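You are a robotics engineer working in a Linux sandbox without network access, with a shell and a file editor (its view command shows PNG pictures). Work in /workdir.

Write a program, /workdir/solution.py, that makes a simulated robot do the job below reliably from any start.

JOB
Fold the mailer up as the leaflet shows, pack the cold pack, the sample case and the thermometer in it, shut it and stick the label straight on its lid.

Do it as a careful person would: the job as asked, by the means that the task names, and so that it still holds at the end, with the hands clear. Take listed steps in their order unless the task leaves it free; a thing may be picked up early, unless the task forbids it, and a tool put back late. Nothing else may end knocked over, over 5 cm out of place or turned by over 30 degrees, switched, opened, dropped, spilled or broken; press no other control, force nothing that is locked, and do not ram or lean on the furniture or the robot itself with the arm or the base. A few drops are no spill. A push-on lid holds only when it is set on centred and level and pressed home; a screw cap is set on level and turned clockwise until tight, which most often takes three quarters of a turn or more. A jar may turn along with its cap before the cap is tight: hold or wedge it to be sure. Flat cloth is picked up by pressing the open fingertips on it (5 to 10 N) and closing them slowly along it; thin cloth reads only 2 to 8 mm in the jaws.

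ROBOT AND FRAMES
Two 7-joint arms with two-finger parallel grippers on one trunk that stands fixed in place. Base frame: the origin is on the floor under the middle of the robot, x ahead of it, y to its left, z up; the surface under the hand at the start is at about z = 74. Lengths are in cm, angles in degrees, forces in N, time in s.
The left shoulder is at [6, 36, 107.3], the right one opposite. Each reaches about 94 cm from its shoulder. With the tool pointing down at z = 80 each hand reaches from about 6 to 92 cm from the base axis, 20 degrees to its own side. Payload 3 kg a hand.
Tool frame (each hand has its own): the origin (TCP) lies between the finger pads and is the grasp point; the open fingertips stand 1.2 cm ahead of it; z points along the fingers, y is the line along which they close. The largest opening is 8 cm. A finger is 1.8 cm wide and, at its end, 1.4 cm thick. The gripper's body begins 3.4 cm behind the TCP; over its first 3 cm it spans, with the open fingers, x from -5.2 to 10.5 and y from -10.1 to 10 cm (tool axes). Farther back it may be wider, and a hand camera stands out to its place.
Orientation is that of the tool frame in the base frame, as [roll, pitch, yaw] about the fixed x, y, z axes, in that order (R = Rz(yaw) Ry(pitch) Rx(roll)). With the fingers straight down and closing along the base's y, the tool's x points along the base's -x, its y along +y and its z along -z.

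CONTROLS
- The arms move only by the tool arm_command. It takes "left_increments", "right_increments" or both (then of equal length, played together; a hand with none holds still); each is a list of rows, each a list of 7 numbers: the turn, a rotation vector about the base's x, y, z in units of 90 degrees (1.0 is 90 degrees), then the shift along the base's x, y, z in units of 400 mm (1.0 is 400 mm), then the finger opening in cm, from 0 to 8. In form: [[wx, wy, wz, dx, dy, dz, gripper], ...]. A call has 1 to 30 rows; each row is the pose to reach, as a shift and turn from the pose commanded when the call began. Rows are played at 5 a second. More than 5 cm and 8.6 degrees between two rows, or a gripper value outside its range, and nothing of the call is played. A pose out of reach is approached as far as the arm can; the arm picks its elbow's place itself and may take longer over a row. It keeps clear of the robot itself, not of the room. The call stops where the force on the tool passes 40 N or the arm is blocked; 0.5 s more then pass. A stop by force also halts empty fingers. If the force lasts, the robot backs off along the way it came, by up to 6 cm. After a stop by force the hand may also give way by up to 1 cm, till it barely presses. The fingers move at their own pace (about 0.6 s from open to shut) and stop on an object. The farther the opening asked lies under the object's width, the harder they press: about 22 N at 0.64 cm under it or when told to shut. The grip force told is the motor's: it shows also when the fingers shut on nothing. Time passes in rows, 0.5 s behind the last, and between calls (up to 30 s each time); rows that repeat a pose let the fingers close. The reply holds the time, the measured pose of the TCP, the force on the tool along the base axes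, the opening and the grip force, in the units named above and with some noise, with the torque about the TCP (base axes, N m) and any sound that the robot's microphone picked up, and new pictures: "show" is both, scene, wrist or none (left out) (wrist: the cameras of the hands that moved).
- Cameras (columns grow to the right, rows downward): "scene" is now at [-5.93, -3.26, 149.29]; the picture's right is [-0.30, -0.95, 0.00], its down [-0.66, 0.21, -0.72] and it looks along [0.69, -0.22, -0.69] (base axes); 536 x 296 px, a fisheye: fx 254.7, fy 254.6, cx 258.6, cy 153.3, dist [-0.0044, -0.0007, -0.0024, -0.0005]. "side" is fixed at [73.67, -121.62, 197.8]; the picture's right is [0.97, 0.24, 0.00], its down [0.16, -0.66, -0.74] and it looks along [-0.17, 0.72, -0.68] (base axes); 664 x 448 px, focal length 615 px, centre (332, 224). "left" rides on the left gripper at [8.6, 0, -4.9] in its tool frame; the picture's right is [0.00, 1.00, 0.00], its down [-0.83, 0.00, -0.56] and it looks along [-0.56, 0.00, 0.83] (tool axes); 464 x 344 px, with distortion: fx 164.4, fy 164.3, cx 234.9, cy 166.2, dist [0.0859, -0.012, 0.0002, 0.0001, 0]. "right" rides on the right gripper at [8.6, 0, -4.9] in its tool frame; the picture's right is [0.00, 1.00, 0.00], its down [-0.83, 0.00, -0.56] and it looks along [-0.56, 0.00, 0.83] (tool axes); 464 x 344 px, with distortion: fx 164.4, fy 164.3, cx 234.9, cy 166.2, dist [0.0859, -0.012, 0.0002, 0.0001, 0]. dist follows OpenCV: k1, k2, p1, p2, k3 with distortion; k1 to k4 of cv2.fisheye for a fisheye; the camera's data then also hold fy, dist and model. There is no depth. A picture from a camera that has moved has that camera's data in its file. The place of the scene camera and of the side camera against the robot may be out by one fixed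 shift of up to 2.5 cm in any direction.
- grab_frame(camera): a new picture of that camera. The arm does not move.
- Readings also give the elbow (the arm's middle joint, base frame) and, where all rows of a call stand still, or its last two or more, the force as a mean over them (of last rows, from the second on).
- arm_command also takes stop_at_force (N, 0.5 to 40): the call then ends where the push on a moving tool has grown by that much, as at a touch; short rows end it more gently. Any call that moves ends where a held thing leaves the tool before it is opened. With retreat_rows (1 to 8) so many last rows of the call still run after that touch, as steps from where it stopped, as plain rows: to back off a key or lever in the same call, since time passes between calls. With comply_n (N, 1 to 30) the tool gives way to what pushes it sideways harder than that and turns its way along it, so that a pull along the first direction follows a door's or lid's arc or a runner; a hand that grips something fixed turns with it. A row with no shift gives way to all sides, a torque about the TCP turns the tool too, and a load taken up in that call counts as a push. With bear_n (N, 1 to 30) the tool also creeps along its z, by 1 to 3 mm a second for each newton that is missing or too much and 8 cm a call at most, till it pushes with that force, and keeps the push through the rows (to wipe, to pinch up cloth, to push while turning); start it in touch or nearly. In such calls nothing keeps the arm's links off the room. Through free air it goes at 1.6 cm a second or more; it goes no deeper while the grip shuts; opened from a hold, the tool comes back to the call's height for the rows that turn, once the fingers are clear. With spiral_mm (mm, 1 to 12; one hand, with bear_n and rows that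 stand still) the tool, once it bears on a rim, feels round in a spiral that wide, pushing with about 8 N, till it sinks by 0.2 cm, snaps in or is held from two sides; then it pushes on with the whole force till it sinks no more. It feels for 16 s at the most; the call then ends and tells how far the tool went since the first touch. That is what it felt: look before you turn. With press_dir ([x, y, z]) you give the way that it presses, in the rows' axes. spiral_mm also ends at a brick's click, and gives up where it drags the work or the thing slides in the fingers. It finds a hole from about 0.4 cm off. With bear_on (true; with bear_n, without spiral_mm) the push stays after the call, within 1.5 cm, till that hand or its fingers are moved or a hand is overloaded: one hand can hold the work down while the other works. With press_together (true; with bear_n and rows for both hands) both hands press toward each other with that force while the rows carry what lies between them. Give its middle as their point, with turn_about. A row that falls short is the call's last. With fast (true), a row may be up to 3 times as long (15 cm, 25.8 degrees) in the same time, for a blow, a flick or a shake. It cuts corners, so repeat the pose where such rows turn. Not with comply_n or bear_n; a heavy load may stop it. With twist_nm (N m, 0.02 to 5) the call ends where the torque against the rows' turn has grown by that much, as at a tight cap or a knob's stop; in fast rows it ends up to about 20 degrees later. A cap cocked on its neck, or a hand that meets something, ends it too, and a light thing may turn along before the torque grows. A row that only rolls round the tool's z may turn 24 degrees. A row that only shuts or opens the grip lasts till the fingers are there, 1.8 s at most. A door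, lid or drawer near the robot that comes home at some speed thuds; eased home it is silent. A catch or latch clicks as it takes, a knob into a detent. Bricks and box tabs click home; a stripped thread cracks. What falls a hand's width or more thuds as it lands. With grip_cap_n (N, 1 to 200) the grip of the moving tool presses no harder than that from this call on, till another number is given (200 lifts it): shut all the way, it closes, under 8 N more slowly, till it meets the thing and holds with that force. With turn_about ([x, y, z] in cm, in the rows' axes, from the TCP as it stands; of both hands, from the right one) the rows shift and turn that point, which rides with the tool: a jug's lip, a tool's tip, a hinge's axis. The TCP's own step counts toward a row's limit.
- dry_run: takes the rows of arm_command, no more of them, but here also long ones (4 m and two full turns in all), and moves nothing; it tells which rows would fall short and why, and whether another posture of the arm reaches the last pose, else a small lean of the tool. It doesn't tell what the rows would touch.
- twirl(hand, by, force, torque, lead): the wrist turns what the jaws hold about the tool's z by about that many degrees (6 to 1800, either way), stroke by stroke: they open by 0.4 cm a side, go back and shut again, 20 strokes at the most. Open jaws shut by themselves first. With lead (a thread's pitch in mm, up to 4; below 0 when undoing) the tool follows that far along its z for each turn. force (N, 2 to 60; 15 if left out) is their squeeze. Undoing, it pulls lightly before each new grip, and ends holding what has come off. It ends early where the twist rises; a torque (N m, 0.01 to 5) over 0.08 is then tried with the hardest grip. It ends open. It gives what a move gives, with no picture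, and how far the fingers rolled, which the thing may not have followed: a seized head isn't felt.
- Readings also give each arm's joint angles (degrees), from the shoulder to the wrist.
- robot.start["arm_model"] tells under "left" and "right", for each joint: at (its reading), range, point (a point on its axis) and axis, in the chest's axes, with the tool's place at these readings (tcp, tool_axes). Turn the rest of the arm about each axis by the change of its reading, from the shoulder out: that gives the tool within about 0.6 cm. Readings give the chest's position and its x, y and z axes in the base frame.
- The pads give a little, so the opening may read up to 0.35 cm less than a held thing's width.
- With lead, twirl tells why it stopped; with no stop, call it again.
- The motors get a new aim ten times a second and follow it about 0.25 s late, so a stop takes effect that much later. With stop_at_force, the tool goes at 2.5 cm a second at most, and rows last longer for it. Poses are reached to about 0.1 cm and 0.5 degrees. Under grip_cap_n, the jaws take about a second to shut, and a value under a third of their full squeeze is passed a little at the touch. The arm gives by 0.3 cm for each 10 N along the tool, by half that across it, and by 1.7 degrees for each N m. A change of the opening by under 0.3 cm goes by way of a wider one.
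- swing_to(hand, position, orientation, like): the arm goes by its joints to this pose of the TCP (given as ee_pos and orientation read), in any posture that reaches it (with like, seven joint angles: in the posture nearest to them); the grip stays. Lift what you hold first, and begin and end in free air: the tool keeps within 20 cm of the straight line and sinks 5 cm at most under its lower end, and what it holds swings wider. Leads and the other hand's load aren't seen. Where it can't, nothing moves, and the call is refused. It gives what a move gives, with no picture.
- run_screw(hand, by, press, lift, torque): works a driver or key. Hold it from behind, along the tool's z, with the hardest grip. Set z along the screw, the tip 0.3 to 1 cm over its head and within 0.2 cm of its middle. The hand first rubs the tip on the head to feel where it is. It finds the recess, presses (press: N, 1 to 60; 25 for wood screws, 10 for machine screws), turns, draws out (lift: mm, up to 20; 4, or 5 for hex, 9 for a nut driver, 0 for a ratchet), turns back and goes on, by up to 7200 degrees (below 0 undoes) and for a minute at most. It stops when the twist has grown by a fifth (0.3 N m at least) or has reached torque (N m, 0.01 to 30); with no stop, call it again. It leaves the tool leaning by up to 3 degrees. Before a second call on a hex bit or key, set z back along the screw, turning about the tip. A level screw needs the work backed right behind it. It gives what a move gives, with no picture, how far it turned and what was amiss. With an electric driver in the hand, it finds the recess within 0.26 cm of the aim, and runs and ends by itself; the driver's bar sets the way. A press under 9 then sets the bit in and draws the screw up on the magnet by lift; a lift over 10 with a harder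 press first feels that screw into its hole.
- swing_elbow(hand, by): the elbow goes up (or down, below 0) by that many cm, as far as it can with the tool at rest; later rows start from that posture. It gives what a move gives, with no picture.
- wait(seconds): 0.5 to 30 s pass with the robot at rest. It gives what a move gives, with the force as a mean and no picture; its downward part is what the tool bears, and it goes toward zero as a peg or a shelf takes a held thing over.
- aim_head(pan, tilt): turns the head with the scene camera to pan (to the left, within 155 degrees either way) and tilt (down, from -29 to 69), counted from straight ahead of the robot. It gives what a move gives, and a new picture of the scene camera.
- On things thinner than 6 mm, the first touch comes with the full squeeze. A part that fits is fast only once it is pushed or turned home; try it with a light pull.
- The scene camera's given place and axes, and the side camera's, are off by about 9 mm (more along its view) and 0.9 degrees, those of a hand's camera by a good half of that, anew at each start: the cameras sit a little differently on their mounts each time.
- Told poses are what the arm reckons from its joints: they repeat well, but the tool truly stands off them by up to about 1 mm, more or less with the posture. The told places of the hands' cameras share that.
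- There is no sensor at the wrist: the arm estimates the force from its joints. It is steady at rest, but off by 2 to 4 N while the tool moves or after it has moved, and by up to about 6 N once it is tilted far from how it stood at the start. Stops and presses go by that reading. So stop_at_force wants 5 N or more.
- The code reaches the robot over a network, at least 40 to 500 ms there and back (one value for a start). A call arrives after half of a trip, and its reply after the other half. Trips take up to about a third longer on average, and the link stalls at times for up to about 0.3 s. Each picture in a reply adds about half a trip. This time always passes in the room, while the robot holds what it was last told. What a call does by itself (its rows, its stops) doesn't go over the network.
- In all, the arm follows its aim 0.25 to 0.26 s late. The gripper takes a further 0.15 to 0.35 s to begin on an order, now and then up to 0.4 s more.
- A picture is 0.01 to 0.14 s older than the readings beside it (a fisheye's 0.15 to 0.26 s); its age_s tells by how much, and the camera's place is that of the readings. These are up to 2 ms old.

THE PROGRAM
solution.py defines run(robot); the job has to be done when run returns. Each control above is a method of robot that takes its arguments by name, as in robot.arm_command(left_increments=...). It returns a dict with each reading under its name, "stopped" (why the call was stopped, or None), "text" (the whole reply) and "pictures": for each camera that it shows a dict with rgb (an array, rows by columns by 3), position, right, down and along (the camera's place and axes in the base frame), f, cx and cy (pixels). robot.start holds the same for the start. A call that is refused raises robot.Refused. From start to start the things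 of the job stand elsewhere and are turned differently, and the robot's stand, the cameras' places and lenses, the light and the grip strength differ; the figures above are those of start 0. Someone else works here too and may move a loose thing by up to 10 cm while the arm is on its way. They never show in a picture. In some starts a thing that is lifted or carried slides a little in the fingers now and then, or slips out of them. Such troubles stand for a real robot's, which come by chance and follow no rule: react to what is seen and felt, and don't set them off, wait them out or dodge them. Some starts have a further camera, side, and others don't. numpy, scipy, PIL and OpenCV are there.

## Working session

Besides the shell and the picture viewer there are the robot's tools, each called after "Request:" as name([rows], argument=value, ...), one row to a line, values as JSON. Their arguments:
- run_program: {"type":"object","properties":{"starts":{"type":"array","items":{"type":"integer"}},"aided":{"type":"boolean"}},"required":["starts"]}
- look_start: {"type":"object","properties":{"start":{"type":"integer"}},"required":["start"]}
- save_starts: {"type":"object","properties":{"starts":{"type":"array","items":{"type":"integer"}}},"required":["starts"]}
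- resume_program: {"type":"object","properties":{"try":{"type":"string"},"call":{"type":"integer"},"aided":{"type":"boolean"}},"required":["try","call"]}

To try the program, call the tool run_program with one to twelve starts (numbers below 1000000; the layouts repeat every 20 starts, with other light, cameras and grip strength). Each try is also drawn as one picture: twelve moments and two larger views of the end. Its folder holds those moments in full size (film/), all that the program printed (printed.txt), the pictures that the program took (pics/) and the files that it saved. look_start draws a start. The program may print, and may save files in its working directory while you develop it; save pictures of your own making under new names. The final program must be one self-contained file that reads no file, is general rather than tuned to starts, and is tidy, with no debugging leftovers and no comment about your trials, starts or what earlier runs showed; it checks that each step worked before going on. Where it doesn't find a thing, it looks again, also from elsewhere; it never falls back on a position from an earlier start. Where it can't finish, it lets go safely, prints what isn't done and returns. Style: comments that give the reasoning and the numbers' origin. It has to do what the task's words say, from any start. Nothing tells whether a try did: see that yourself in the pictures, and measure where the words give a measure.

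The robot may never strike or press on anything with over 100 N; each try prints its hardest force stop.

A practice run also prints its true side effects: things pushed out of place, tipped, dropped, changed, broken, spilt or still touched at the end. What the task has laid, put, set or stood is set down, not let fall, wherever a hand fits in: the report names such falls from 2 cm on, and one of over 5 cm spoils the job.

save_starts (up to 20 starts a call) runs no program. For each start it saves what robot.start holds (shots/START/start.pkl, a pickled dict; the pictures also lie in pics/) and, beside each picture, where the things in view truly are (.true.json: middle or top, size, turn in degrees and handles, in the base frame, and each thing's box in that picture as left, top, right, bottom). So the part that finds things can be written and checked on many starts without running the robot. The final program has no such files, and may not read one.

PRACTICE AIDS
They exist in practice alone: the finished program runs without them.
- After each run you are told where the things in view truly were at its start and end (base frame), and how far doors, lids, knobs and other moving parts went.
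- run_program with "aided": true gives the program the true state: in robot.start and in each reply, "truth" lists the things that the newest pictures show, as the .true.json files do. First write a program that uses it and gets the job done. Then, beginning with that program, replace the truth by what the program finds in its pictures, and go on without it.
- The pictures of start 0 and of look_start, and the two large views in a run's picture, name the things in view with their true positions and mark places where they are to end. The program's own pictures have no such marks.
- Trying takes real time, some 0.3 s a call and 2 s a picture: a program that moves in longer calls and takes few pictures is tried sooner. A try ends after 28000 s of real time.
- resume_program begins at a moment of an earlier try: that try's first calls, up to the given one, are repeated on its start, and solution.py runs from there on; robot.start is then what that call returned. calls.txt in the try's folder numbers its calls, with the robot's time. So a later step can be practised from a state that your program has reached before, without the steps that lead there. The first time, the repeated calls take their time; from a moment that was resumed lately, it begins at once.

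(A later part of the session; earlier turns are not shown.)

```bash
cd /workdir/dev; cat lib0.py ops.py ops2.py ops3.py
```

```text
import numpy as np, cv2
from scipy.spatial.transform import Rotation as Rot

def print(*a):
    with open('log.txt','a') as f: f.write(' '.join(map(str,a))+'\n')
HANDS=('left','right')
TIP=1.2
def rot(axis,deg):
    a=np.array(axis,float); return Rot.from_rotvec(a/np.linalg.norm(a)*np.radians(deg)).as_matrix()
def rotz(d): return rot([0,0,1],d)
def sind(a): return np.sin(np.radians(a))
def cosd(a): return np.cos(np.radians(a))
def hand_axes(az,lean=0.,side=0.):
    """camera toward azimuth az; lean>0 raises camera (fingers point toward az); side>0: fingers point toward az+90"""
    return rotz(az)@rot([1,0,0],side)@rot([0,1,0],-lean)@np.diag([1.,-1,-1])
class Frame:
    def __init__(s,x,y,yaw,z=74.0):
        s.o=np.array([x,y,z],float); s.yaw=yaw; s.R=rotz(yaw)
    def pt(s,p): return s.o+np.asarray(p,float)@s.R.T
    def inv(s,p): return (np.asarray(p,float)-s.o)@s.R
    def pose(s,tip,axes,grip=0.):
        R=s.R@axes
        return (s.pt(tip)-TIP*R[:,2],R,grip)
class Rig:
    def __init__(s,robot):
        s.robot=robot; s.last=robot.start; s.cmd={}; s.T={}
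        for h in HANDS: s.sync(h,s.last[h+'_opening'] if s.last[h+'_grip_force']<3 else 0)
        s.note(robot.start)
    def note(s,r):
        s.new={t['name']:t for t in (r.get('truth') or [])}
        s.T.update(s.new)
    def meas(s,h):
        return np.array(s.last[h+'_ee_pos'],float),Rot.from_euler('xyz',s.last[h+'_orientation'],degrees=True).as_matrix()
    def tip(s,h):
        p,R=s.meas(h); return p+TIP*R[:,2]
    def force(s,h): return np.array(s.last[h+'_contact_force'],float)
    def sync(s,h,g=None):
        p,R=s.meas(h); s.cmd[h]=(p,R,float(np.clip(s.cmd[h][2] if g is None else g,0,8)))
    def move(s,left=None,right=None,step=4.,turn=8.,hold=0,**opts):
        ways={h:(w if isinstance(w,list) else [w]) for h,w in zip(HANDS,(left,right)) if w is not None}
        n=max(len(w) for w in ways.values())
        ways={h:[s.cmd[h]]+w+[w[-1]]*(n-len(w)) for h,w in ways.items()}
        rows={h:[] for h in ways}
        for i in range(n):
            d={h:(w[i+1][0]-w[i][0],Rot.from_matrix(w[i+1][1]@w[i][1].T).as_rotvec()) for h,w in ways.items()}
            m=max(1,int(np.ceil(max(max(np.linalg.norm(a)/step,np.degrees(np.linalg.norm(b))/turn) for a,b in d.values())-1e-6)))
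            for h,w in ways.items():
                for k in range(1,m+1):
                    rows[h].append((w[i][0]+d[h][0]*k/m,Rot.from_rotvec(d[h][1]*k/m).as_matrix()@w[i][1],w[i+1][2]))
        for h in rows: rows[h]+= [rows[h][-1]]*hold
        N=len(next(iter(rows.values())))
        for a in range(0,N,30):
            args={}
            for h in rows:
                p0,R0,_=s.cmd[h]
                args[h+'_increments']=[[*(Rot.from_matrix(R@R0.T).as_rotvec(degrees=True)/90),*((p-p0)/40),float(g)] for p,R,g in rows[h][a:a+30]]
            s.last=s.robot.arm_command(**args,**opts)
            for h in rows: s.cmd[h]=rows[h][a:a+30][-1]
            extra=[l for l in s.last['text'].split('\n') if not l.startswith(('clock','left_','right_','chest','head pan','left joints allow','right joints allow','stops so far','stopped in'))]
            if extra: print('   TEXT',extra)
            for h in rows:
                e=np.linalg.norm(s.meas(h)[0]-s.cmd[h][0])
                if (s.last['stopped'] or e>1.0) and 'as was asked' not in str(s.last['stopped']):
                    print('   RESYNC',h,round(e,2),str(s.last['stopped'])[:260]); s.sync(h)
            if s.last['stopped']:
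                for h in HANDS: s.sync(h)
                break
        return s.last
    def mailer(s):
        t=s.T['mailer']; return Frame(t['centre'][0],t['centre'][1],t['yaw'])
    def look(s,tag,*cams):
        seen={}
        for c in cams or ('side',):
            r=s.robot.grab_frame(camera=c); s.note(r); seen.update(s.new)
            s.k=getattr(s,'k',0)+1
            cv2.imwrite(f'v{s.k:02d}_{tag}_{c}.png',r['pictures'][c]['rgb'][:,:,::-1])
        m=seen.get('mailer',{})
        ang=' '.join(''.join(w[0] for w in n.split()[1:]).upper()+f"={t['now']:.1f}" for n,t in sorted(seen.items()) if abs(t.get('now',0))>.5)
        print(f"[{tag}] t={s.last['clock']} M",m.get('centre'),m.get('yaw'),m.get('tilt'),ang)
    def say(s,tag,F):
        print(f'  ({tag})',' '.join(f"{h[0]}:{np.round(F.inv(s.tip(h)),2)} f{np.round(s.force(h)@F.R,1)} o{s.last[h+'_opening']}" for h in HANDS))

    def touch(s,h,depth,press=0.):
        p,R,g=s.cmd[h]
        s.move(**{h:(p-[0,0,depth],R,g)},stop_at_force=5,step=.08)
        z=s.tip(h)[2]
        if press:
            p,R,g=s.cmd[h]; s.move(**{h:(p-[0,0,press*.03],R,g)},step=.15)
        return z

    def trim(s,h,pose,n=2,step=.15):
        s.move(**{h:pose},step=step)
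        for k in range(n):
            e=pose[0]-s.meas(h)[0]
            if abs(e[2])<.025 and np.linalg.norm(e)<.07: break
            p,R,g=s.cmd[h]; s.move(**{h:(p+e,R,g)},step=step)
def low(A):
    return .875*abs(A[2,0])+1.4*abs(A[2,1])
def axes(az,toward=0.,tilt=0.):
    """camera toward az; the body leans toward azimuth `toward` by `tilt`"""
    return rot([-sind(toward),cosd(toward),0],tilt)@rotz(az)@np.diag([1.,-1,-1])
def E(a): return np.array([cosd(a),sind(a)])
def swing(s,h,pose):
    p,R,g=pose; sg=1 if h=='left' else -1
    q1=np.degrees(np.arctan2(36-sg*p[1],p[0]-6))
    cam=np.degrees(np.arctan2(sg*R[1,0],R[0,0]))
    q7=(q1+cam-180+225)%360-225
    s.last=s.robot.swing_to(hand=h,position=[float(x) for x in p],orientation=[float(x) for x in Rot.from_matrix(R).as_euler('xyz',degrees=True)],like=[q1,20,0,120,0,35,q7])
    s.cmd[h]=(p,R,s.cmd[h][2])
    if s.last['stopped']: print('  SWING stopped',s.last['stopped']); s.sync(h)
Rig.swing=swing
def say(s,tag,F,hands=HANDS):
    f=lambda a,n:','.join(f'{x:.{n}f}' for x in a)
    print(f'  ({tag})',' '.join(f"{h[0]}:{f(F.inv(s.tip(h)),2)} f{f(s.force(h)@F.R,0)} o{s.last[h+'_opening']} q{f(np.array(s.last[h+'_joint angles'])[[2,4,5,6]],0)}" for h in hands))
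Rig.say=say
OTHER={'left':'right','right':'left'}
def ang(g,n): return g.T['mailer '+n]['now']
def hold(g,F,h,u,v,A,N=18,top=12):
    g.move(**{h:[F.pose([u,v,top],A),F.pose([u,v,low(A)+.7],A)]})
    g.touch(h,1.5,N*1.15)
def rise(g,h,z,grip=None):
    p,R,o=g.cmd[h]; g.move(**{h:(np.r_[p[:2],max(p[2],74+z)],R,o if grip is None else grip)})
def fw_push(F,th,U,A,h=1.1):
    r=6.15-h
    if th<=90:
        return F.pose([U,-6.4-6.15*cosd(th)-.15*sind(th)-1.4,max(.15+6.15*sind(th)-.15*cosd(th)-h,.12)+low(A)],A)
    return F.pose([U,-6.4-r*cosd(th)-.15*sind(th)-1.4,.15+r*sind(th)-.15*cosd(th)+low(A)],A)
def front_wall(g,F,peak=80):
    AL=hand_axes(180,-28,14); AR=axes(0); U=2.4
    g.swing('left',F.pose([-16,3,16],AL)); g.swing('right',F.pose([12,-12,16],AR))
    g.move(right=F.pose([U,-14.4,.6],AR))
    z0=g.touch('right',1.2)-74
    g.move(right=F.pose([U,-14.4,z0+.3],AR))
    hold(g,F,'left',-2.8,1.5,AL,20); g.say('hold',F)
    for k in range(3):
        g.trim('right',F.pose([U,-14.4,z0+.04],AR))
        P=lambda th:F.pose([U,-6.4-6.15*cosd(th)-1.4+.4+th*.006,z0+.04+6.1*sind(th)],AR)
        g.move(right=P(0),step=.1);g.say('edge',F)
        for t in (10,20,30,40):
            g.move(right=[P(t-5),P(t)],step=.3); g.say(t,F); g.look('stroke','right')
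            if ang(g,'front wall')<t/3: break
        F=g.mailer()
        g.move(right=[P(a) for a in range(t,9,-10)]+[F.pose([U,-14.6,1],AR),F.pose([U,-14.4,z0+.4],AR)]); g.look('rest','right')
        if ang(g,'front wall')>4: break
    g.move(right=F.pose([U,-14.4,.15],AR))
    g.move(right=[fw_push(F,t,U,AR) for t in np.arange(10,peak+1,5)],step=.6); g.say('peak',F); g.look('peak','right')
    g.move(right=[fw_push(F,t,U,AR) for t in (70,55,40,25)]+[F.pose([U,-14,4],AR),F.pose([U,-14,8],AR)]); g.look('rest','right')
def back_wall(g,F):
    U=4
    def P(th,psi,o=0,r=3.6,dz=0):
        return F.pose([U,6.4-12.8*cosd(th)+r*sind(psi),.15+12.8*sind(th)+r*cosd(psi)-dz],axes(0,90,psi),o)
    g.move(right=[F.pose([U,-9.5,8],axes(0,90,-15),8),F.pose([U,-8.5,3.6],axes(0,90,-15),8)]); g.move(right=P(0,-15),hold=4); g.say('pinch',F); g.look('pinch','right')
    AL=hand_axes(180,-25,10); rise(g,'left',4); hold(g,F,'left',-4,17,AL,16,3)
    psi=lambda t:np.interp(t,[0,30,80,137],[-15,0,0,25]); dz=lambda t:np.interp(t,[0,60,80,110,137],[0,0,.1,.1,.1])
    def go(a,b,k=1): g.move(right=[P(t,psi(t),dz=k*dz(t)) for t in np.linspace(a,b,int(abs(b-a)/5)+2)[1:]]); g.say(b,F); g.look(f'at{b}','right')
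    go(0,80); rise(g,'left',5); g.move(left=F.pose([-28,19,15],AL))
    go(80,140); go(140,0,0)
    g.move(right=[P(0,a,dz=.15) for a in (-10,-5,0,5,10,15,20,15,10,5,0,-5,-10)]); g.say('held',F); g.look('end','right','side')
def overfold(g,F):
    AL=axes(-90,180,15); AR=axes(0,0,10); U=5.5
    g.move(right=[F.pose([U,-14.6,10],AR),F.pose([U,-14.6,.6],AR)])
    hold(g,F,'left',-6,2.5,AL); g.say('hold',F)
    g.move(right=[fw_push(F,t,U,AR) for t in np.arange(15,146,5)],step=.6); g.say('peak',F); g.look('peak','right'); F=g.mailer()
    g.move(right=[fw_push(F,t,U,AR) for t in np.arange(135,54,-10)]); rise(g,'right',13); rise(g,'left',13); g.look('rest','right')
def grip_front(g,F,h,th=90):
    s=1 if h=='right' else -1
    A=rot([1,0,0],90-th)@axes(90-90*s,90-90*s,12)
    P=lambda r,o:F.pose([6.5*s,-6.4-r*cosd(th),.15+r*sind(th)],A,o)
    g.move(**{h:[P(12,5),P(4,5)]}); g.move(**{h:P(4,0)},hold=3); g.move(**{h:P(3.8,0)},step=.1)
def ear(g,F,h,f,wall,peak=150):
    s=1 if h=='right' else -1    # f=+1 back ear
    A=axes(90-135*s,90-135*s,25 if f>0 else 10)
    up=np.array([0,f*cosd(wall),sind(wall)]); inn=np.array([0,-f*sind(wall),cosd(wall)]); out=np.array([s,0,0.])
    pts=np.array([(x,y,-z) for x in(-.875,.875) for y in(-1.4,1.4) for z in(0,1.9)])@A.T
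    def P(t,back=0,dz=0):
        n=inn*cosd(t)-out*sind(t); d=out*cosd(t)+inn*sind(t)
        return F.pose(np.array([10*s,6.4*f,.15+dz])+up*3.3+d*4.3-n*((pts@n).max()+.15+back),A)
    g.move(**{h:[P(0,.7,7),P(0,.7)]} if f<0 else {h:[F.pose([21*s,0,12],A),F.pose([21*s,11,4],A),P(0,.7)]})
    g.move(**{h:[P(t) for t in np.arange(0,peak+1,10)]},step=.8); g.say('ear',F); g.look('peak',h)
    g.move(**{h:[P(t) for t in np.arange(peak-10,59,-15)]}); rise(g,h,12); g.look('rest',h)
def SG(h): return 1 if h=='right' else -1
def fw_pose(F,h,th,o=0,r=3.6,U=7,lean=8):
    s=SG(h)
    A=rot([1,0,0],90-th)@axes(90-90*s,90-90*s,lean)
    return F.pose([U*s,-6.4-r*cosd(th),.15+r*sind(th)],A,o)
def ear_pose(F,h,f,wall,t,back=0,out_=0,dz=0):
    s=SG(h); m=lambda a:a if s>0 else 180-a; I=lambda *y:np.interp(t,[0,40,90,130],y)
    A=axes(m(I(-52,-52,-62,-75)),m(-45),I(23,23,23,20)) if f>0 else axes(m(-20),m(I(-40,-20,0,0)),I(18,16,10,8))
    w=8 if f>0 else 0
    if f>0: wall-=np.interp(t,[110,170],[0,9])
    up=np.array([0,f*cosd(wall),sind(wall)]); inn=np.array([0,-f*sind(wall),cosd(wall)]); out=np.array([s,0,0.])
    pts=np.array([(x,y,-z) for x in(-.875,.875) for y in((-.7,.7) if w else (-1.4,1.4)) for z in(0,1.7)])@A.T
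    n=inn*cosd(t)-out*sind(t); d=out*cosd(t)+inn*sind(t)
    return F.pose(np.array([(10+out_)*s,6.4*f,.15+dz])+up*(I(4.7,3.9,3.5,3.5) if f>0 else 3.5)+d*4.6-n*((pts@n).max()+.15+back)-(A[:,1]*s*4.7 if w else 0),A,w)
def side_pose(F,h,al,be,lean,w,r,v=0.,dz=0,dx=0):
    s=SG(h); A=axes(-90,90-90*s,lean)
    top=np.array([10.3,.15])+6.33*E(al)+.67*E((al+be)/2); d=E(be); n=E(be-90)
    a=E(90-lean); b=E(-lean)
    if be<90-lean: c=top+6.2*d+.15*n-a*(6.2-r)+b*(w/2+1.4)
    elif be<180-lean: c=top+r*d+.15*n+b*(w/2+1.4)
    else: c=top+(r-1.4)*d+.15*n+b*w/2
    return F.pose([(c[0]+dx)*s,v,c[1]+dz],A,w)
def roll_w(be,lean,r):
    top=np.array([10.3,6.48])+.67*E((90+be)/2); c=top+(r-1.4)*E(be)+.15*E(be-90)
    return (10.45-c[0])/cosd(lean)

def tilt_fw(g,F,h,th,U=7):
    g.move(**{h:fw_pose(F,h,th,r=3.5,U=U)},turn=3)
def hand_over(g,F,h,th):
    o=OTHER[h]
    g.swing(h,fw_pose(F,h,90,r=15,U=14))
    g.move(**{h:[fw_pose(F,h,th,4,9),fw_pose(F,h,th,4)]}); g.move(**{h:fw_pose(F,h,th,0)},hold=3); g.say('both',F)
    p,R,_=g.cmd[o]; g.move(**{o:(p,R,4)},hold=2); g.move(**{o:(p-6*R[:,2],R,4)}); rise(g,o,14)
    g.move(**{h:fw_pose(F,h,th,r=3.5)}); g.say('over',F); g.look('over',h)
def ear2(g,F,h,f,wall,peak=130):
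    P=lambda *a:ear_pose(F,h,f,wall,*a)
    g.swing(h,P(0,1,7 if f>0 else 0,11))
    g.move(**{h:[P(0,1.3,5,5),P(0,1.3,2.5,.6),P(0,1.3,0,.4)] if f>0 else P(0,1)})
    g.move(**{h:[P(t) for t in np.linspace(0,peak,18)]},step=1); g.say('ear',F); g.look('peak',h,'side')
    g.move(**{h:[P(t) for t in np.linspace(peak-10,60,7)]+[P(60,0,3,2),P(60,0,7,8)]}); g.look('rest',h,'side')
def outer(g,F,h):
    P=lambda *a,**k:side_pose(F,h,*a,**k); s=SG(h); A=axes(-90)
    g.swing(h,F.pose([25.8*s,0,15],A)); g.move(**{h:F.pose([25.8*s,0,.6],A)})
    z0=g.touch(h,1.2)-74
    g.trim(h,F.pose([25.8*s,0,z0+.04],A))
    Q=lambda a:F.pose([(10.3+12.5*cosd(a)+1.4)*s,0,z0+.04+12.5*sind(a)],A)
    g.move(**{h:Q(0)},step=.15); g.say('edge',F)
    g.move(**{h:[Q(a) for a in range(5,46,5)]},step=.7); g.look('lift',h)
    g.move(**{h:[Q(a) for a in (35,25,15)]+[F.pose([26*s,0,2],A),F.pose([26*s,0,.3],A)]}); g.look('set',h)
    for st in [(12,25,0,0,4.7),(25,48,5,0,4.6),(40,68,15,0,4.5),(55,90,25,0,4.4),(75,115,30,0,4.4),(85,130,30,0,4.4)]:
        g.move(**{h:P(*st)},step=1)
    g.move(**{h:[P(60,90,20,0,4.4),P(45,60,20,0,4.4),P(45,45,20,0,4.4,dx=3)]}); g.look('rest',h,'side')
def roll(g,F,h):
    P=lambda *a,**k:side_pose(F,h,*a,**k)
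    g.move(**{h:P(40,45,25,4,4.8,dx=2)},hold=2)
    for st in [(45,65,30,4,4.8),(55,90,35,4,4.4),(75,120,35,4,4.4),(88,145,35,4,4.4)]+[(90,b,l,roll_w(b,l,4.4),4.4) for b,l in((165,35),(180,35),(200,28),(220,20),(240,12),(255,6),(270,3))]:
        g.move(**{h:P(*st)},step=.6,turn=3); g.say(st[1],F,[h]); g.look('roll',h,'side')
        if g.last["stopped"] or ang(g,h+' outer wall')<20: return
    p,R,_=g.cmd[h]; g.move(**{h:(p,R,0)},hold=4); g.say('lock',F); g.look('lock',h,'side')
    g.move(**{h:(p,R,4)},hold=3); rise(g,h,16); g.look('free',h,'side')
def ears_pose(F,h,th,eps=(68,68),dz=0,w=1.2,diag=14,lean=30):
    s=SG(h); m=lambda a:a if s>0 else 180-a
    A=axes(m(-diag),m(0),lean)
    e=4.75; r=5.8-(e-3.7)*1.2/2.3; i=e*sind(eps[1])
    return F.pose([s*(10+e*(cosd(eps[0])+cosd(eps[1]))/2),r*cosd(th)+i*(1-sind(th)),.15+r*sind(th)+i*cosd(th)+dz],A,w)
def hold_ears(g,F,h,th0=62):
    P=lambda *a,**k:ears_pose(F,h,*a,**k)
    g.swing(h,P(th0,dz=9)); g.move(**{h:P(th0,dz=.8)},hold=2)
    g.move(**{h:P(th0)},step=.2); g.look('land',h)
    for t in (70,78,84,89):
        g.move(**{h:P(t,dz=-.1)},step=.25)
    for dz in (-.3,-.5):
        g.move(**{h:P(90,dz=dz)},step=.1); g.say(dz,F); g.look('ears',h,'side')
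def let_go(g,h,z=14):
    p,R,_=g.cmd[h]; g.move(**{h:(p,R,3)},hold=2); g.move(**{h:(p-6*R[:,2],R,3)}); rise(g,h,z)

def pitched(F,a):
    G=Frame(0,0,F.yaw); G.R=F.R@rot([1,0,0],-a); G.o=F.pt([0,6.4,0])-G.R@[0,6.4,0]; return G
def scoop_pose(F,h,al,be,lean=35,w=8,hh=1.7,v=-4.5,dx=0,dz=0):
    s=SG(h); A=axes(-90,90-90*s,lean)
    top=np.array([10.3,.15])+6.33*E(al)+.67*E((al+be)/2); d=E(be); n=E(be-90); a=E(90-lean); b=E(-lean)
    c=top+6.3*d+.15*n-(a if be<90-lean else d)*hh-b*w/2
    return F.pose([(c[0]+dx)*s,v,c[1]+dz],A,w)
def outer(g,F,h,th=80):
    o=OTHER[h]; P=lambda *a,**k:scoop_pose(F,h,*a,**k)
    g.swing(h,P(0,0,dx=4,dz=14))
    g.move(**{o:[fw_pose(pitched(F,a),o,th) for a in (0,7,14,21)]}); g.look('pitched',o,'side')
    g.move(**{h:[P(0,0,dx=2.6,dz=6,v=-3.8),P(0,0,dx=1,dz=3.3,v=-3.8),P(0,0,dx=-.1,dz=3.3,v=-3.8)]},step=1.5); g.say('under',F)
    g.move(**{o:[fw_pose(pitched(F,a),o,th,r=r) for a,r in ((14,3.6),(7,3.6),(0,3.5))],h:[P(13,17,v=-4.2),P(13,20,v=-4.4),P(13,24)]},step=.7); g.say('down',F); g.look('down',h)
    for st in [(25,45),(40,65),(55,85),(72,108),(86,125)]:
        g.move(**{h:P(*st,hh=2.2)},step=1); g.say(st,F,[h]); g.look('ow',h)
    g.move(**{h:[P(60,90),P(45,60),P(35,40),P(35,40,dx=3)]}); g.look('rest',h,'side')
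def go(g,h,pose,**k):
    for i in range(3):
        g.move(**{h:pose},**k)
        if 'left the tool' not in str(g.last['stopped']): break
def ear_up_pose(F,h,f,t,back=0,out_=0,dz=0):
    s=SG(h); m=lambda a:a if s>0 else 180-a; I=lambda *y:np.interp(t,[40,90,130,170],y)
    A=axes(m(I(-52,-62,-80,-102)),m(I(-45,-50,-65,-78)),I(23,23,24,24)) if f>0 else axes(m(I(-70,-75,-85,-85)),m(I(-20,-10,20,50)),I(14,12,10,12))
    n=np.array([-s*sind(t),-f*cosd(t),0]); d=np.array([s*cosd(t),-f*sind(t),0])
    pts=np.array([(x,y,-z) for x in(-.875,.875) for y in(-.7,.7) for z in(0,1.7)])@A.T
    return F.pose(np.array([(10+out_)*s,6.4*f+(.15 if f>0 else 0),3.75+dz])+d*4.6-n*((pts@n).max()+.15+back)-A[:,1]*s*4.7,A,8)
def ear_up(g,F,h,f,peak=171):
    P=lambda *a:ear_up_pose(F,h,f,*a)
    g.move(**{h:[P(55,.5,4,4),P(55,.5)]})
    g.move(**{h:[P(t) for t in np.linspace(60,peak,12)]},step=1); g.say('ear',F); g.look('peak',h,'side')
    g.move(**{h:[P(t) for t in np.linspace(peak-10,75,7)]+[P(75,0,3,2)]}); g.look('rest',h,'side')
def take_fw(g,F,h,th=90):
    g.swing(h,fw_pose(F,h,90,r=15,U=14) if 0 else F.pose([10*SG(h),-9,14],fw_pose(Frame(0,0,0),h,90)[1]))
    g.move(**{h:[fw_pose(F,h,th,4,9),fw_pose(F,h,th,4)]}); g.move(**{h:fw_pose(F,h,th,0)},hold=3); g.say('pinch',F)
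def slide(g,F,h,G,th=90):
    g.move(**{h:[fw_pose(F,h,th,r=4),fw_pose(G,h,th,r=4),fw_pose(G,h,th,r=3.55)]},step=.8,turn=3); g.look('slid',h)
def roll(g,F,h):
    P=lambda *a,**k:side_pose(F,h,*a,**k); s=SG(h)
    g.move(**{h:P(40,45,25,4,4.8,dx=2)},hold=2)
    for st in [(45,65,30,4,4.8),(55,90,35,4,4.4),(75,120,35,4,4.4),(88,145,35,4,4.4)]+[(90,b,l,roll_w(b,l,r),r) for b,l,r in((165,35,4.4),(180,35,4.4),(200,28,4.4),(215,12,5),(225,4,5.5),(238,0,5.7))]:
        go(g,h,P(*st),step=.6,turn=3); g.say(st[1],F); g.look('roll',h,'side')
    z=F.inv(g.tip(h))[2]
    for w,u in ((2.3,9.3),(0,9.5)):
        go(g,h,F.pose([u*s,0,z],axes(-90),w),hold=3); g.say(w,F); g.look('close',h,'side')
    for lean in (4,8,4,0):
        w=g.last[h+'_opening']
        go(g,h,F.pose([(10.45-w/2)*s,0,z+.1],axes(-90,90-90*s,lean),0),turn=1,hold=1); g.say(lean,F); g.look('lean',h,'side')
    p,R,_=g.cmd[h]
    g.move(**{h:(p,R,2.5)},hold=3); rise(g,h,11); g.look('free',h,'side')
```

```bash
cd /workdir/dev; cat ops4.py | head -60; echo ------; cat ops5.py; echo -----; cat e19.py ops6.py e20.py e21.py; echo ----; cat e12.py e13.py e15.py
```

```text
def pack(g,F,name,u,lean,depth=1.0):
    t=g.T[name]; w,l,hh=t['size']; c=t['centre']; h='left'
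    az=(t['yaw']+90-60)%180+60
    W=Frame(c[0],c[1],0); A=axes(az); o=min(8,w+2)
    g.swing(h,W.pose([0,0,12],A)); g.move(left=[W.pose([0,0,4],A,o),W.pose([0,0,hh-depth],A,o)],step=2)
    g.move(left=W.pose([0,0,hh-depth],A,0),hold=3); g.say('grip',W,[h])
    g.move(left=W.pose([0,0,10],A,0),hold=3); g.say('lift',W,[h])
    A=axes(-90,180,lean); z=2.3 if not lean else .5+(hh-depth)*cosd(lean)+w/2*sind(abs(lean))
    v=F.inv(W.o)[1]; g.move(left=[F.pose([-29,v,10],F.R.T@axes(az)),F.pose([-29,-2,10],A),F.pose([u,-1,10],A),F.pose([u,.4,9],A),F.pose([u,.4,z+1],A)],step=2); g.move(left=F.pose([u,.4,z],A),step=.3); g.say('in',F,[h]); g.look('in',h)
    g.move(left=F.pose([u,.4,z],A,w+.5),hold=3); g.say('open',F,[h]); rise(g,h,12); g.look('out',h,'side'); print(g.T[name])
def lid_frame(F,b=88,l=0):
    G=Frame(0,0,F.yaw); G.o=F.pt([0,6.4+6.3*cosd(b),.15+6.3*sind(b)]); G.R=F.R@rot([1,0,0],b+l-90); return G
def wing_pose(G,h,w,back=0,out_=0,o=None,lean=76):
    s=SG(h); A=axes(90+90*s,90-90*s,lean)
    b=4.5 if w<=90 else 3.1
    ku=9.17+b*cosd(w)+.15*sind(w); kv=-b*sind(w)+.15*cosd(w)
    pad=kv+(1.4 if w<=90 else 0)+back-np.interp(w,[0,15,90],[0,1.1,0])
    if o is None: o=4 if w<=90 else .5-pad
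    return G.pose([s*(ku+.2+out_),pad+o/2,6.8],A,o)
def wing(g,F,h):
    G=lid_frame(F); P=lambda *a,**k:wing_pose(G,h,*a,**k); s=SG(h)
    swing2(g,h,P(0,1.5,5))
    g.move(**{h:[P(0,1.5,3),P(0,1.2)]}); g.say('at',F); g.look('wing',h,'side')
    for w in (15,30,50,70,90,110,130,155):
        g.move(**{h:P(w)},step=.6); g.say(w,F); g.look('wing',h,'side')
    A=axes(90+90*s,90-90*s,76)
    g.move(**{h:G.pose([s*6.3,-.2,6.8],A,0)},hold=3); g.say('shut',F); g.look('wing',h,'side')
def wing_off(g,F,h):
    G=lid_frame(F); P=lambda *a,**k:wing_pose(G,h,*a,**k)
    g.move(**{h:[P(155),P(130),P(110),P(91),P(90,0,2)]},step=.6); g.look('rest',h,'side')
def swing2(s,h,pose,like=None):
    p,R,g=pose
    s.last=s.robot.swing_to(hand=h,position=[float(x) for x in p],orientation=[float(x) for x in Rot.from_matrix(R).as_euler('xyz',degrees=True)],like=like or [7,24,4,128,92,71,29])
    s.cmd[h]=(p,R,s.cmd[h][2])
    if s.last['stopped']: print('  SWING stopped',s.last['stopped']); s.sync(h)

def tuck_fold(g,F,h,peak=112):
    G=lid_frame(F); s=SG(h); A=axes(90+90*s,90-90*s,76)
    pts=np.array([(x,y,-z) for x in(-.875,.875) for y in(-1.4,1.4) for z in(0,1.9)])@A.T
    def P(t,back=0,out_=0):
        d=np.array([0,-sind(t),cosd(t)]); n=np.array([0,-cosd(t),-sind(t)])
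        return G.pose(np.array([s*(6.6+out_),0,12.45])+4.1*d-n*((pts@n).max()+.15+back),A,0)
    g.move(**{h:[P(0,1,5),P(0,1)]})
    for t in (20,45,70,90,peak):
        g.move(**{h:[P(t-12),P(t)]},step=.7); g.say(t,F); g.look('tuck',h,'side')
    g.move(**{h:[P(t) for t in (95,80,65,50)]+[P(50,2,4)]}); g.look('rest',h,'side')
def wall_hold(g,F,h):
    s=SG(h); A=axes(90+90*s,90-90*s,74)
    P=lambda dz,du=0:F.pose([s*(10.1-.24+du),0,6.65+.84+dz],A,8)
    g.move(**{h:[P(4,3),P(.6)]},hold=1); g.move(**{h:P(-.35)},step=.1); g.say('hold',F)
def shut(g,F,h):
    A=axes(-90); r=3.7
    def P(ph,t,back=0):
        e=ph-t; c=np.array([6.62-12.45*cosd(ph),6.45+12.45*sind(ph)])
        d=np.array([-cosd(e),sind(e)]); n=np.array([sind(e),cosd(e)])
        c=c+d*(r if e<=0 else r+1.75)+n*(.15+back)+[-.875 if e<=0 else .875,0]
        return F.pose([0,*c],A)
    g.swing(h,F.pose([12,-2,28],A)); g.move(**{h:[F.pose([0,2,26],A),P(92,55,.5)]})
    for st in [(90,70),(88,88),(82,100),(72,108),(60,110),(48,110),(36,110),(27,110),(22,108),(19,104)]:
        g.move(**{h:P(*st)},step=.6); g.say(st,F); g.look('shut',h,'side')
------
def elbow(g,h):
    e=g.last[h+'_elbow']; q=g.last[h+'_joint angles']
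    if abs(q[2])>15:
        g.last=g.robot.swing_elbow(hand=h,by=10); print('  elbow',h,e,q[2],'->',g.last[h+'_elbow'],g.last[h+'_joint angles'][2],g.last['stopped'])
def pack(g,name,u,lean,depth=1.0):
    g.look('item','side','left'); F=g.mailer()
    t=g.T[name]; w,l,hh=t['size']; c=t['centre']; h='left'
    az=(t['yaw']+90-60)%180+60
    W=Frame(c[0],c[1],0); A=axes(az); o=min(8,w+2)
    g.move(left=[F.pose([-27,-3,12],axes(-90)),W.pose([0,0,12],A)]); g.look('over','side'); g.move(left=[W.pose([0,0,4],A,o),W.pose([0,0,hh-depth],A,o)],step=2)
    g.move(left=W.pose([0,0,hh-depth],A,0),hold=3); g.look('grip','side')
    g.move(left=W.pose([0,0,10],A,0)); g.look('lift','side')
    A=axes(-90,180,lean); z=2.3 if not lean else .5+(hh-depth)*cosd(lean)+w/2*sind(abs(lean))
    g.move(left=F.pose([-29,-2,10],A)); g.look('via','side'); F=g.mailer()
    g.move(left=F.pose([-17,-2,10],A)); g.look('near','side'); F=g.mailer()
    g.move(left=F.pose([u,-1,10],A)); g.look('hover','side','left','right'); F=g.mailer()
    g.move(left=[F.pose([u,.4,9],A),F.pose([u,.4,z+1],A)],step=2); g.move(left=F.pose([u,.4,z],A),step=.3); g.say('in',F,[h])
    g.move(left=F.pose([u,.4,z],A,w+.45),hold=3); g.say('open',F,[h]); p,R,o=g.cmd[h]; g.move(left=(p-9*R[:,2],R,o)); g.look('out',h,'side'); print(g.T[name])
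def wall_pose(F,h,dz,du=0):
    s=SG(h); return F.pose([s*(10.1-.24+du),0,6.65+.84+dz],axes(90+90*s,90-90*s,74),8)
def wall_hold(g,F,h):
    g.move(**{h:[wall_pose(F,h,4,4),wall_pose(F,h,.6)]},hold=1); g.move(**{h:wall_pose(F,h,-.5)},step=.1); g.say('hold',F)
def wing(g,F,h):
    G=lid_frame(F); P=lambda *a,**k:wing_pose(G,h,*a,**k); s=SG(h)
    g.move(**{h:[P(0,-4,3),P(0,1.2,3),P(0,1.2)]})
    g.move(**{h:[P(w) for w in (15,30,50,70,90,110,130,155)]},step=.6)
    g.move(**{h:G.pose([s*6.3,-.45,6.8],axes(90+90*s,90-90*s,76),1.05)},hold=3); g.say('shut',F); g.look('wing',h,'side')
    wing_off(g,F,h)
def tuck_pt(ph,t,r,off=0):
    e=ph-t; return np.array([6.62-12.45*cosd(ph)-r*cosd(e)+off*sind(e),6.45+12.45*sind(ph)+r*sind(e)+off*cosd(e)])
def tuck_fold(g,F,h,U=0):
    s=SG(h); P=lambda ph,t,o=0,r=1.7:F.pose([U,*tuck_pt(ph,t,r)],axes(90-90*s,-90,90-ph+t),o)
    g.move(**{h:[F.pose([s*18,5,28],axes(90+90*s,90-90*s,40)),F.pose([s*12,5,28],axes(-90)),P(92,0,4,9)]}); elbow(g,h)
    g.move(**{h:P(92,0,4)}); g.move(**{h:P(92,0)},hold=3); g.say('pinch',F)
    for st in ((88,15),(92,35),(97,55),(102,68)):
        g.move(**{h:P(*st)},turn=4); g.say(st,F); g.look('tuck',h,'side')
    g.move(**{h:P(92,35)},turn=5); g.move(**{h:P(92,35,3)},hold=2); g.move(**{h:P(92,35,3,7.5)}); g.look('rest',h,'side')
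def shut(g,F,h,U=0):
    s=SG(h)
    def P(ph,t,back=0,r=3.9):
        e=ph-t; lean=np.interp(e,[-80,-10,10,60],[14,12,25,30]); A=axes(90-90*s,-90,lean)
        return F.pose([U,*(tuck_pt(ph,t,r,.15+back)-np.array([cosd(lean),sind(lean)])*(1.4 if e<=lean else -1.4))],A)
    g.move(**{h:[P(92,34,2,7),P(92,34,.6,4.8)]},hold=1)
    for st in [(90,50,0,4.8),(88,62,0,5.2),(86,80,0,3.6),(82,95),(72,104),(60,107),(48,108),(36,108),(27,108),(22,107),(19,104)]:
        g.move(**{h:P(*st)},step=.6,turn=4); g.say(st,F); g.look('shut',h,'side')
    g.move(**{h:[P(19,104,1),F.pose([0,-8,14],axes(90-90*s))]}); g.look('let',h,'side')
    A=axes(90-90*s); Q=lambda ph:F.pose([0,6.62-11.8*cosd(ph)+1.4,6.6+11.8*sind(ph)],A)
    g.move(**{h:Q(34)})
    for ph in (20,10,4,0,-1):
        g.move(**{h:Q(ph)},step=.4); g.say(ph,F); g.look('press',h,'side')
    rise(g,h,14); g.look('done',h,'side')
def pack(g,name,u,lean,depth=1.0):
  for k in range(3):
    g.look('item','side','left'); F=g.mailer()
    t=g.T[name]; w,l,hh=t['size']; c=t['centre']; h='left'
    az=(t['yaw']+90-60)%180+60
    W=Frame(c[0],c[1],0); A=axes(az); o=min(8,w+2)
    if not k: g.move(left=[F.pose([-27,-3,12],axes(-90)),W.pose([0,0,12],A)])
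    g.move(left=[W.pose([0,0,4],A,o),W.pose([0,0,hh-depth],A,o)],step=2)
    g.move(left=W.pose([0,0,hh-depth],A,0),hold=3); g.say('grip',W,[h]); print(g.last['left_grip_force'])
    g.move(left=W.pose([0,0,10],A,0),step=1.5); g.say('lift',W,[h])
    if g.last['left_opening']<1: continue
    A=axes(-90,180,lean); z=2.3 if not lean else .5+(hh-depth)*cosd(lean)+w/2*sind(abs(lean))
    g.move(left=F.pose([-29,-2,10],A)); g.look('via','side'); F=g.mailer()
    g.move(left=F.pose([-17,-2,10],A)); g.look('near','side'); F=g.mailer()
    g.move(left=F.pose([u,-1,10],A)); g.look('hover','side','left','right'); F=g.mailer()
    g.move(left=[F.pose([u,.4,9],A),F.pose([u,.4,z+1],A)],step=2); g.move(left=F.pose([u,.4,z],A),step=.3); g.say('in',F,[h])
    g.move(left=F.pose([u,.4,z],A,w+.45),hold=3); p,R,o=g.cmd[h]; g.move(left=(p-9*R[:,2],R,o)); g.look('out',h,'side'); print(g.T[name]['centre'],g.T[name]['yaw']); break
def stop_pose(F,dv=0,dz=0,du=0): return F.pose([du,6.7+.875+dv,3.5+dz],axes(90,90,12),8)
def shut(g,F,h,U=0):
    s=SG(h); o=OTHER[h]
    def P(ph,t,back=0,r=3.9):
        e=ph-t; lean=np.interp(e,[-80,-10,10,60],[14,12,25,30]); A=axes(90-90*s,-90,lean)
        return F.pose([U,*(tuck_pt(ph,t,r,.15+back)-np.array([cosd(lean),sind(lean)])*(1.4 if e<=lean else -1.4))],A)
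    g.move(**{h:[P(92,34,2,7),P(92,34,.6,4.8)]},hold=1)
    for st in [(90,50,0,4.8),(88,62,0,3.2),(86,80,0,3.6),(82,95),(72,106),(62,110),(48,112),(36,112),(27,112),(22,109),(19,105)]:
        g.move(**{h:P(*st)},step=.6,turn=4); g.say(st,F); g.look('shut',h,'side')
        if st[0]==62:
            g.move(**{o:[stop_pose(F,4,6,-26*s),stop_pose(F,4,2),stop_pose(F,2)]}); g.move(**{o:stop_pose(F,.1)},step=.5); g.say('stop',F); g.look('stop',o,'side')
    g.move(**{h:[P(19,104,1),F.pose([0,-8,14],axes(90-90*s,-90,10))]}); g.look('let',h,'side')
    A=axes(90-90*s,-90,10); Q=lambda ph:F.pose([0,6.62-11.8*cosd(ph)+1.4,6.85+11.8*sind(ph)],A)
    g.move(**{o:[stop_pose(F,3,1),stop_pose(F,4,8,-26*s)]})
    g.move(**{h:Q(34)})
    for ph in (20,10,4,0,-1):
        g.move(**{h:Q(ph)},step=.4); g.say(ph,F); g.look('press',h,'side')
    rise(g,h,14); g.look('done',h,'side')
def tilted(h,fwd,out):
    s=SG(h); return rot([1,0,0],fwd)@axes(90-90*s,90-90*s,out)
def tuck_fold(g,F,h,U=0):
    s=SG(h); P=lambda ph,t,o=0,r=1.7:F.pose([U,*tuck_pt(ph,t,r)],tilted(h,90-ph+t,0),o)
    g.move(**{h:[F.pose([s*18,5,28],axes(90+90*s,90-90*s,40)),F.pose([s*12,5,28],axes(-90)),P(92,0,6,9)]})
    g.move(**{h:P(92,0,6)}); g.move(**{h:P(92,0)},hold=3); g.say('pinch',F,[h])
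    for st in ((84,12),(81,32),(81,50),(91,23)):
        g.move(**{h:P(*st)},turn=4); g.say(st,F,[h]); g.look('tuck',h,'side')
    g.move(**{h:P(91,23,3)},hold=2); g.move(**{h:P(91,23,3,7.5)}); g.look('rest',h,'side')
def stop_pose(F,h,dv=0,dz=0,du=0): return F.pose([du*SG(h),6.7+.875+dv,3+dz],rot([1,0,0],-12)@axes(90,90-90*SG(h),22),8)
def shut(g,F,h,U=0):
    s=SG(h); o=OTHER[h]
    def P(ph,t,back=0,r=4.0):
        e=ph-t; lean=np.interp(e,[-80,-20],[14,0]); out=np.interp(e,[-45,-10],[20,0]); A=tilted(h,lean,out)
        c=tuck_pt(ph,t,r,.15+back)-1.4*E(lean) if e<=0 else tuck_pt(ph,t,5.85,.15)+[5.85-r-1.4,back]
        return F.pose([U,c[0],c[1]+.875*sind(out)],A)
    g.move(**{h:P(95,33,1)},hold=2)
    for st in [(95,38),(93,52),(90,68),(87,86),(82,97),(72,106),(62,110),(48,112),(36,112),(27,112),(22,109),(19,105)]:
        g.move(**{h:P(*st)},step=.6,turn=4); g.say(st,F); g.look('shut',h,'side')
        if st[0]==62:
            g.move(**{o:[stop_pose(F,o,4,7,20),stop_pose(F,o,4,2),stop_pose(F,o,2)]}); g.move(**{o:stop_pose(F,o,.1)},step=.5); g.say('stop',F); g.look('stop',o,'side')
    A=tilted(h,10,15)
    g.move(**{h:[P(19,104,1),F.pose([0,-8,14],A)]}); g.look('let',h,'side')
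    Q=lambda ph:F.pose([0,6.62-11.8*cosd(ph)+1.4,6.6+low(A)+11.8*sind(ph)],A)
    g.move(**{o:[stop_pose(F,o,3,1),stop_pose(F,o,4,9,20)]})
    g.move(**{h:Q(34)})
    for ph in (20,10,4,0,-1):
        g.move(**{h:Q(ph)},step=.4); g.say(ph,F,[h]); g.look('press',h,'side')
    rise(g,h,14); g.look('done',h,'side')
-----
def take_fw(g,F,h,th=90,U=7,lean=8):
    P=lambda *a:fw_pose(F,h,th,*a,U=U,lean=lean)
    g.move(**{h:[F.pose([24*SG(h),-6,16],axes(-90)),F.pose([14*SG(h),-12,11],tilted(h,0,lean),4),F.pose([U*SG(h),-11,9],tilted(h,0,lean),4),P(4,8),P(4,3.6)]}); g.move(**{h:P(0,3.6)},hold=3); g.say('pinch',F)
def sw_pose(F,h,o,r=0): 
    A=axes(-90,-90,10); return F.pose(np.array([9.97*SG(h),-3.6,4.4])-r*A[:,2],A,o)
def take_side(g,F,h):
    g.move(**{h:[F.pose([22*SG(h),-7,14],axes(-90),4),sw_pose(F,h,4,6),sw_pose(F,h,3)]}); g.move(**{h:sw_pose(F,h,0)},hold=3); g.say('pinch',F)
def tuck_fold(g,F,h,U=0):
    s=SG(h); P=lambda ph,t,o=0,r=1.7:F.pose([U,*tuck_pt(ph,t,r)],tilted(h,90-ph+t,0),o)
    g.move(**{h:[F.pose([s*18,5,28],axes(90+90*s,90-90*s,40)),F.pose([s*12,5,28],axes(-90)),P(90,0,6,9)]})
    g.move(**{h:P(90,0,6)}); g.move(**{h:P(90,0)},hold=3); g.say('pinch',F)
    for st in ((92,15),(98,35),(105,55),(112,72)):
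        g.move(**{h:P(*st)},turn=4); g.say(st,F); g.look('tuck',h,'side')
    g.move(**{h:P(95,35)},turn=5); g.move(**{h:P(95,35,3)},hold=2); g.move(**{h:P(95,35,3,7.5)}); g.look('rest',h,'side')
def run(robot):
    g=Rig(robot); g.look('start','right','scene','left'); F=g.mailer()
    let_go(g,'right'); g.move(right=[F.pose([22,-6,16],axes(-90)),wall_pose(F,'right',8,10)]); rise(g,'left',14)
    take_side(g,F,'left'); wing(g,F,'right'); tuck_fold(g,F,'right',5)
    g.move(right=[F.pose([22,-2,27],axes(-45))])
    let_go(g,'left'); g.move(left=[F.pose([-22,-6,16],axes(-90)),wall_pose(F,'left',8,10)])
    take_side(g,F,'right'); wing(g,F,'left')
    let_go(g,'right',10); g.move(right=[F.pose([26,-8,16],axes(-45)),F.pose([27,4,16],axes(60))]); g.look('free','side')
    F=g.mailer(); s=-1
    g.move(left=[F.pose([s*18,5,28],axes(90+90*s,90-90*s,40)),F.pose([s*12,5,28],axes(-90)),F.pose([0,9,28],tilted('left',0,0))])
    shut(g,F,'left')
    g.look('end','side','left','right')
from scipy.optimize import least_squares
def fk(m,q):
    R=np.eye(3); t=np.array([0,0,107.3]); pts=[]
    for i in range(7):
        p=np.array(m['point'][i]); pts.append(R@p+t)
        Ri=rot(m['axis'][i],q[i]-m['at'][i]); t=t+R@(p-Ri@p); R=R@Ri
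    return R@m['tcp']+t,R@np.array(m['tool_axes']).T,np.array(pts)
def ik(m,pose,q0):
    rg=np.array(m['range']); q0=np.clip(np.array(q0,float),rg[:,0]+.1,rg[:,1]-.1)
    def f(q):
        p,R,_=fk(m,q); return np.r_[p-pose[0],Rot.from_matrix(R@pose[1].T).as_rotvec(degrees=True)*.2,(q-q0)*.001,q[2]*.001]
    r=least_squares(f,q0,bounds=(rg[:,0],rg[:,1]),max_nfev=60)
    return r.x,np.linalg.norm(r.fun[:6])
def swing3(g,h,pose):
    m=AM[h]
    q,e=min([ik(m,pose,[25,10,0,110,0,55,a]) for a in(-170,-80,10,100)],key=lambda x:round(x[1],1)*1000+abs(x[0][2])+abs(x[0][4])*.3)
    print('  swing',h,q.round(),round(e,2)); swing2(g,h,pose,[float(x) for x in q])
def lab_axes(a,psi):
    return rot([1,0,0],90-a)@axes(180 if psi>0 else 0,0,psi)
def lab(g,tag,*cams):
    g.T.pop('label',None); g.look(tag,*cams); t=g.T.get('label'); print('   label',t and {k:v for k,v in t.items() if k not in('name','box')})
def run(robot):
    g=Rig(robot); lab(g,'start','scene','side'); F=g.mailer(); t=g.T['label']
    L=Frame(*t['centre'][:2],t['yaw'],81.5)
    rise(g,'right',24); rise(g,'left',20)
    a,psi=42,45; A=lab_axes(a,psi); d=np.array([0,-cosd(a),sind(a)])
    P=lambda r,o,dv=0,dz=0,A=A:L.pose(np.array([0,-2.35+dv,dz])+r*d,A,o)
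    swing3(g,'right',P(6,5,0,6))
    swing3(g,'left',L.pose([-15,-3,1],axes(0,180,80),8)); g.move(left=g.cmd['left'][:2]+(8,))
    g.move(right=[P(4,5),P(1.2,5)],step=1); g.say('at',L,['right']); lab(g,'at','right','left')
    g.move(right=P(1.2,2.5),hold=3); lab(g,'half','right','left')
    g.move(right=P(1.2,0),hold=3); g.say('shut',L,['right']); lab(g,'shut','right','left')
    for dv,dz in((0,1),(.3,2),(.8,4),(1,7)):
        g.move(right=P(1.2,0,dv,dz),step=.3); g.say(dz,L,['right']); lab(g,'peel','right','left')
    g.move(right=P(1.2,0,1,10)); lab(g,'free','right','left','side')
def run(robot):
    g=Rig(robot); lab(g,'start','scene','side'); F=g.mailer()
    rise(g,'left',22); swing3(g,'left',F.pose([-16,0,12],axes(0,180,70),8))
    L=Frame(*F.pt([1.5,0,0])[:2],F.yaw,80.5)
    a,psi=42,45; A=lab_axes(a,psi)
    P=lambda v,z,o=0,a=a:L.pose([0,v,z],lab_axes(a,psi),o)
    g.move(right=P(-1.25,9),step=2); lab(g,'hover','left','side')
    for v,z in((-1.25,6.3),(-2.4,5),(-3.2,3.6),(-3.55,2.5),(-3.6,1.8)):
        g.move(right=P(v,z),step=.3); g.say(z,L,['right']); lab(g,'lay','left')
    d=np.array([sind(a),cosd(a)])
    g.move(right=P(-3.6+.6*d[0],1.8+.6*d[1],1.2),hold=3); g.say('open',L,['right']); lab(g,'open','left')
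    for dv in (1,2,4):
        g.move(right=P(-3.6+.6*d[0]-dv,1.8+.6*d[1],1.2),step=.2); g.say(dv,L,['right']); lab(g,'back','left')
    rise(g,'right',14); A=axes(-90)
    g.move(right=L.pose([0,3,5],A,2))
    for v in (3.6,1.2,-1.2,-3.6):
        g.move(right=L.pose([0,v,1],A,2)); g.touch('right',1.6,4); g.say(v,L,['right']); g.move(right=L.pose([0,v,1.5],A,2)); lab(g,'press','left')
    rise(g,'right',18); lab(g,'end','left','right')
----
def run(robot):
    g=Rig(robot); g.look('start','left'); tilt_fw(g,g.mailer(),'left',80)
    outer(g,g.mailer(),'right'); rise(g,'right',16)
    if ang(g,'right outer wall')<20: return
    hand_over(g,g.mailer(),'right',80)
    tilt_fw(g,g.mailer(),'right',90); g.look('tilt','right','side')
    hold_ears(g,g.mailer(),'left',58)
    let_go(g,'right',16); g.say('alone',g.mailer()); g.look('alone','right','side')
    F=g.mailer(); g.swing('right',side_pose(F,'right',40,45,25,4,4.8,dx=3,dz=7))
    roll(g,F,'right')
    rise(g,'left',14); g.look('end','left','side')
def go(g,h,pose,**k):
    for i in range(3):
        g.move(**{h:pose},**k)
        if 'left the tool' not in str(g.last['stopped']): break
def run(robot):
    g=Rig(robot); g.look('start','right'); F=g.mailer(); h='right'
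    P=lambda *a,**k:side_pose(F,h,*a,**k)
    for st in [(90,b,l,roll_w(b,l,r),r) for b,l,r in((215,12,5),(225,4,5.5),(238,0,5.7))]:
        go(g,h,P(*st),step=.6,turn=3)
        g.say(st[1],F,[h]); g.look('roll',h,'side')
    g.move(left=ears_pose(F,'left',90,dz=1)); g.move(left=ears_pose(F,'left',90,dz=-.4),step=.2)
    z=F.inv(g.tip(h))[2]
    for w,u in ((2.3,9.3),(0,9.5)):
        go(g,h,F.pose([u,0,z],axes(-90),w),hold=3); g.say(w,F); g.look('close',h,'side')
    for lean in (4,8,12,6,0,-4,0):
        w=g.last['right_opening']
        go(g,h,F.pose([10.45-w/2,0,z+.1],axes(-90,0,lean),0),turn=1,hold=1); g.say(lean,F); g.look('lean',h,'side')
    p,R,_=g.cmd[h]
    g.move(**{h:(p,R,2.5)},hold=3); g.look('free',h,'side')
def run(robot):
    g=Rig(robot); g.look('start','right'); F=g.mailer()
    rise(g,'right',12); p,R,o=g.cmd['left']; g.move(left=(p-10*R[:,2],R,o)); g.look('free','left','side')
    take_fw(g,g.mailer(),'right'); F=g.mailer()
    slide(g,F,'right',Frame(49,-4,-90)); F=g.mailer()
    g.swing('left',ear_up_pose(F,'left',-1,55,.5,6,8))
    ear_up(g,F,'left',-1); ear_up(g,F,'left',1)
    outer(g,g.mailer(),'left',90)
    if ang(g,'left outer wall')<20: return
    rise(g,'left',16); F=g.mailer(); g.move(left=side_pose(F,'left',40,45,25,4,4.8,dx=3,dz=7))
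    roll(g,F,'left')
```

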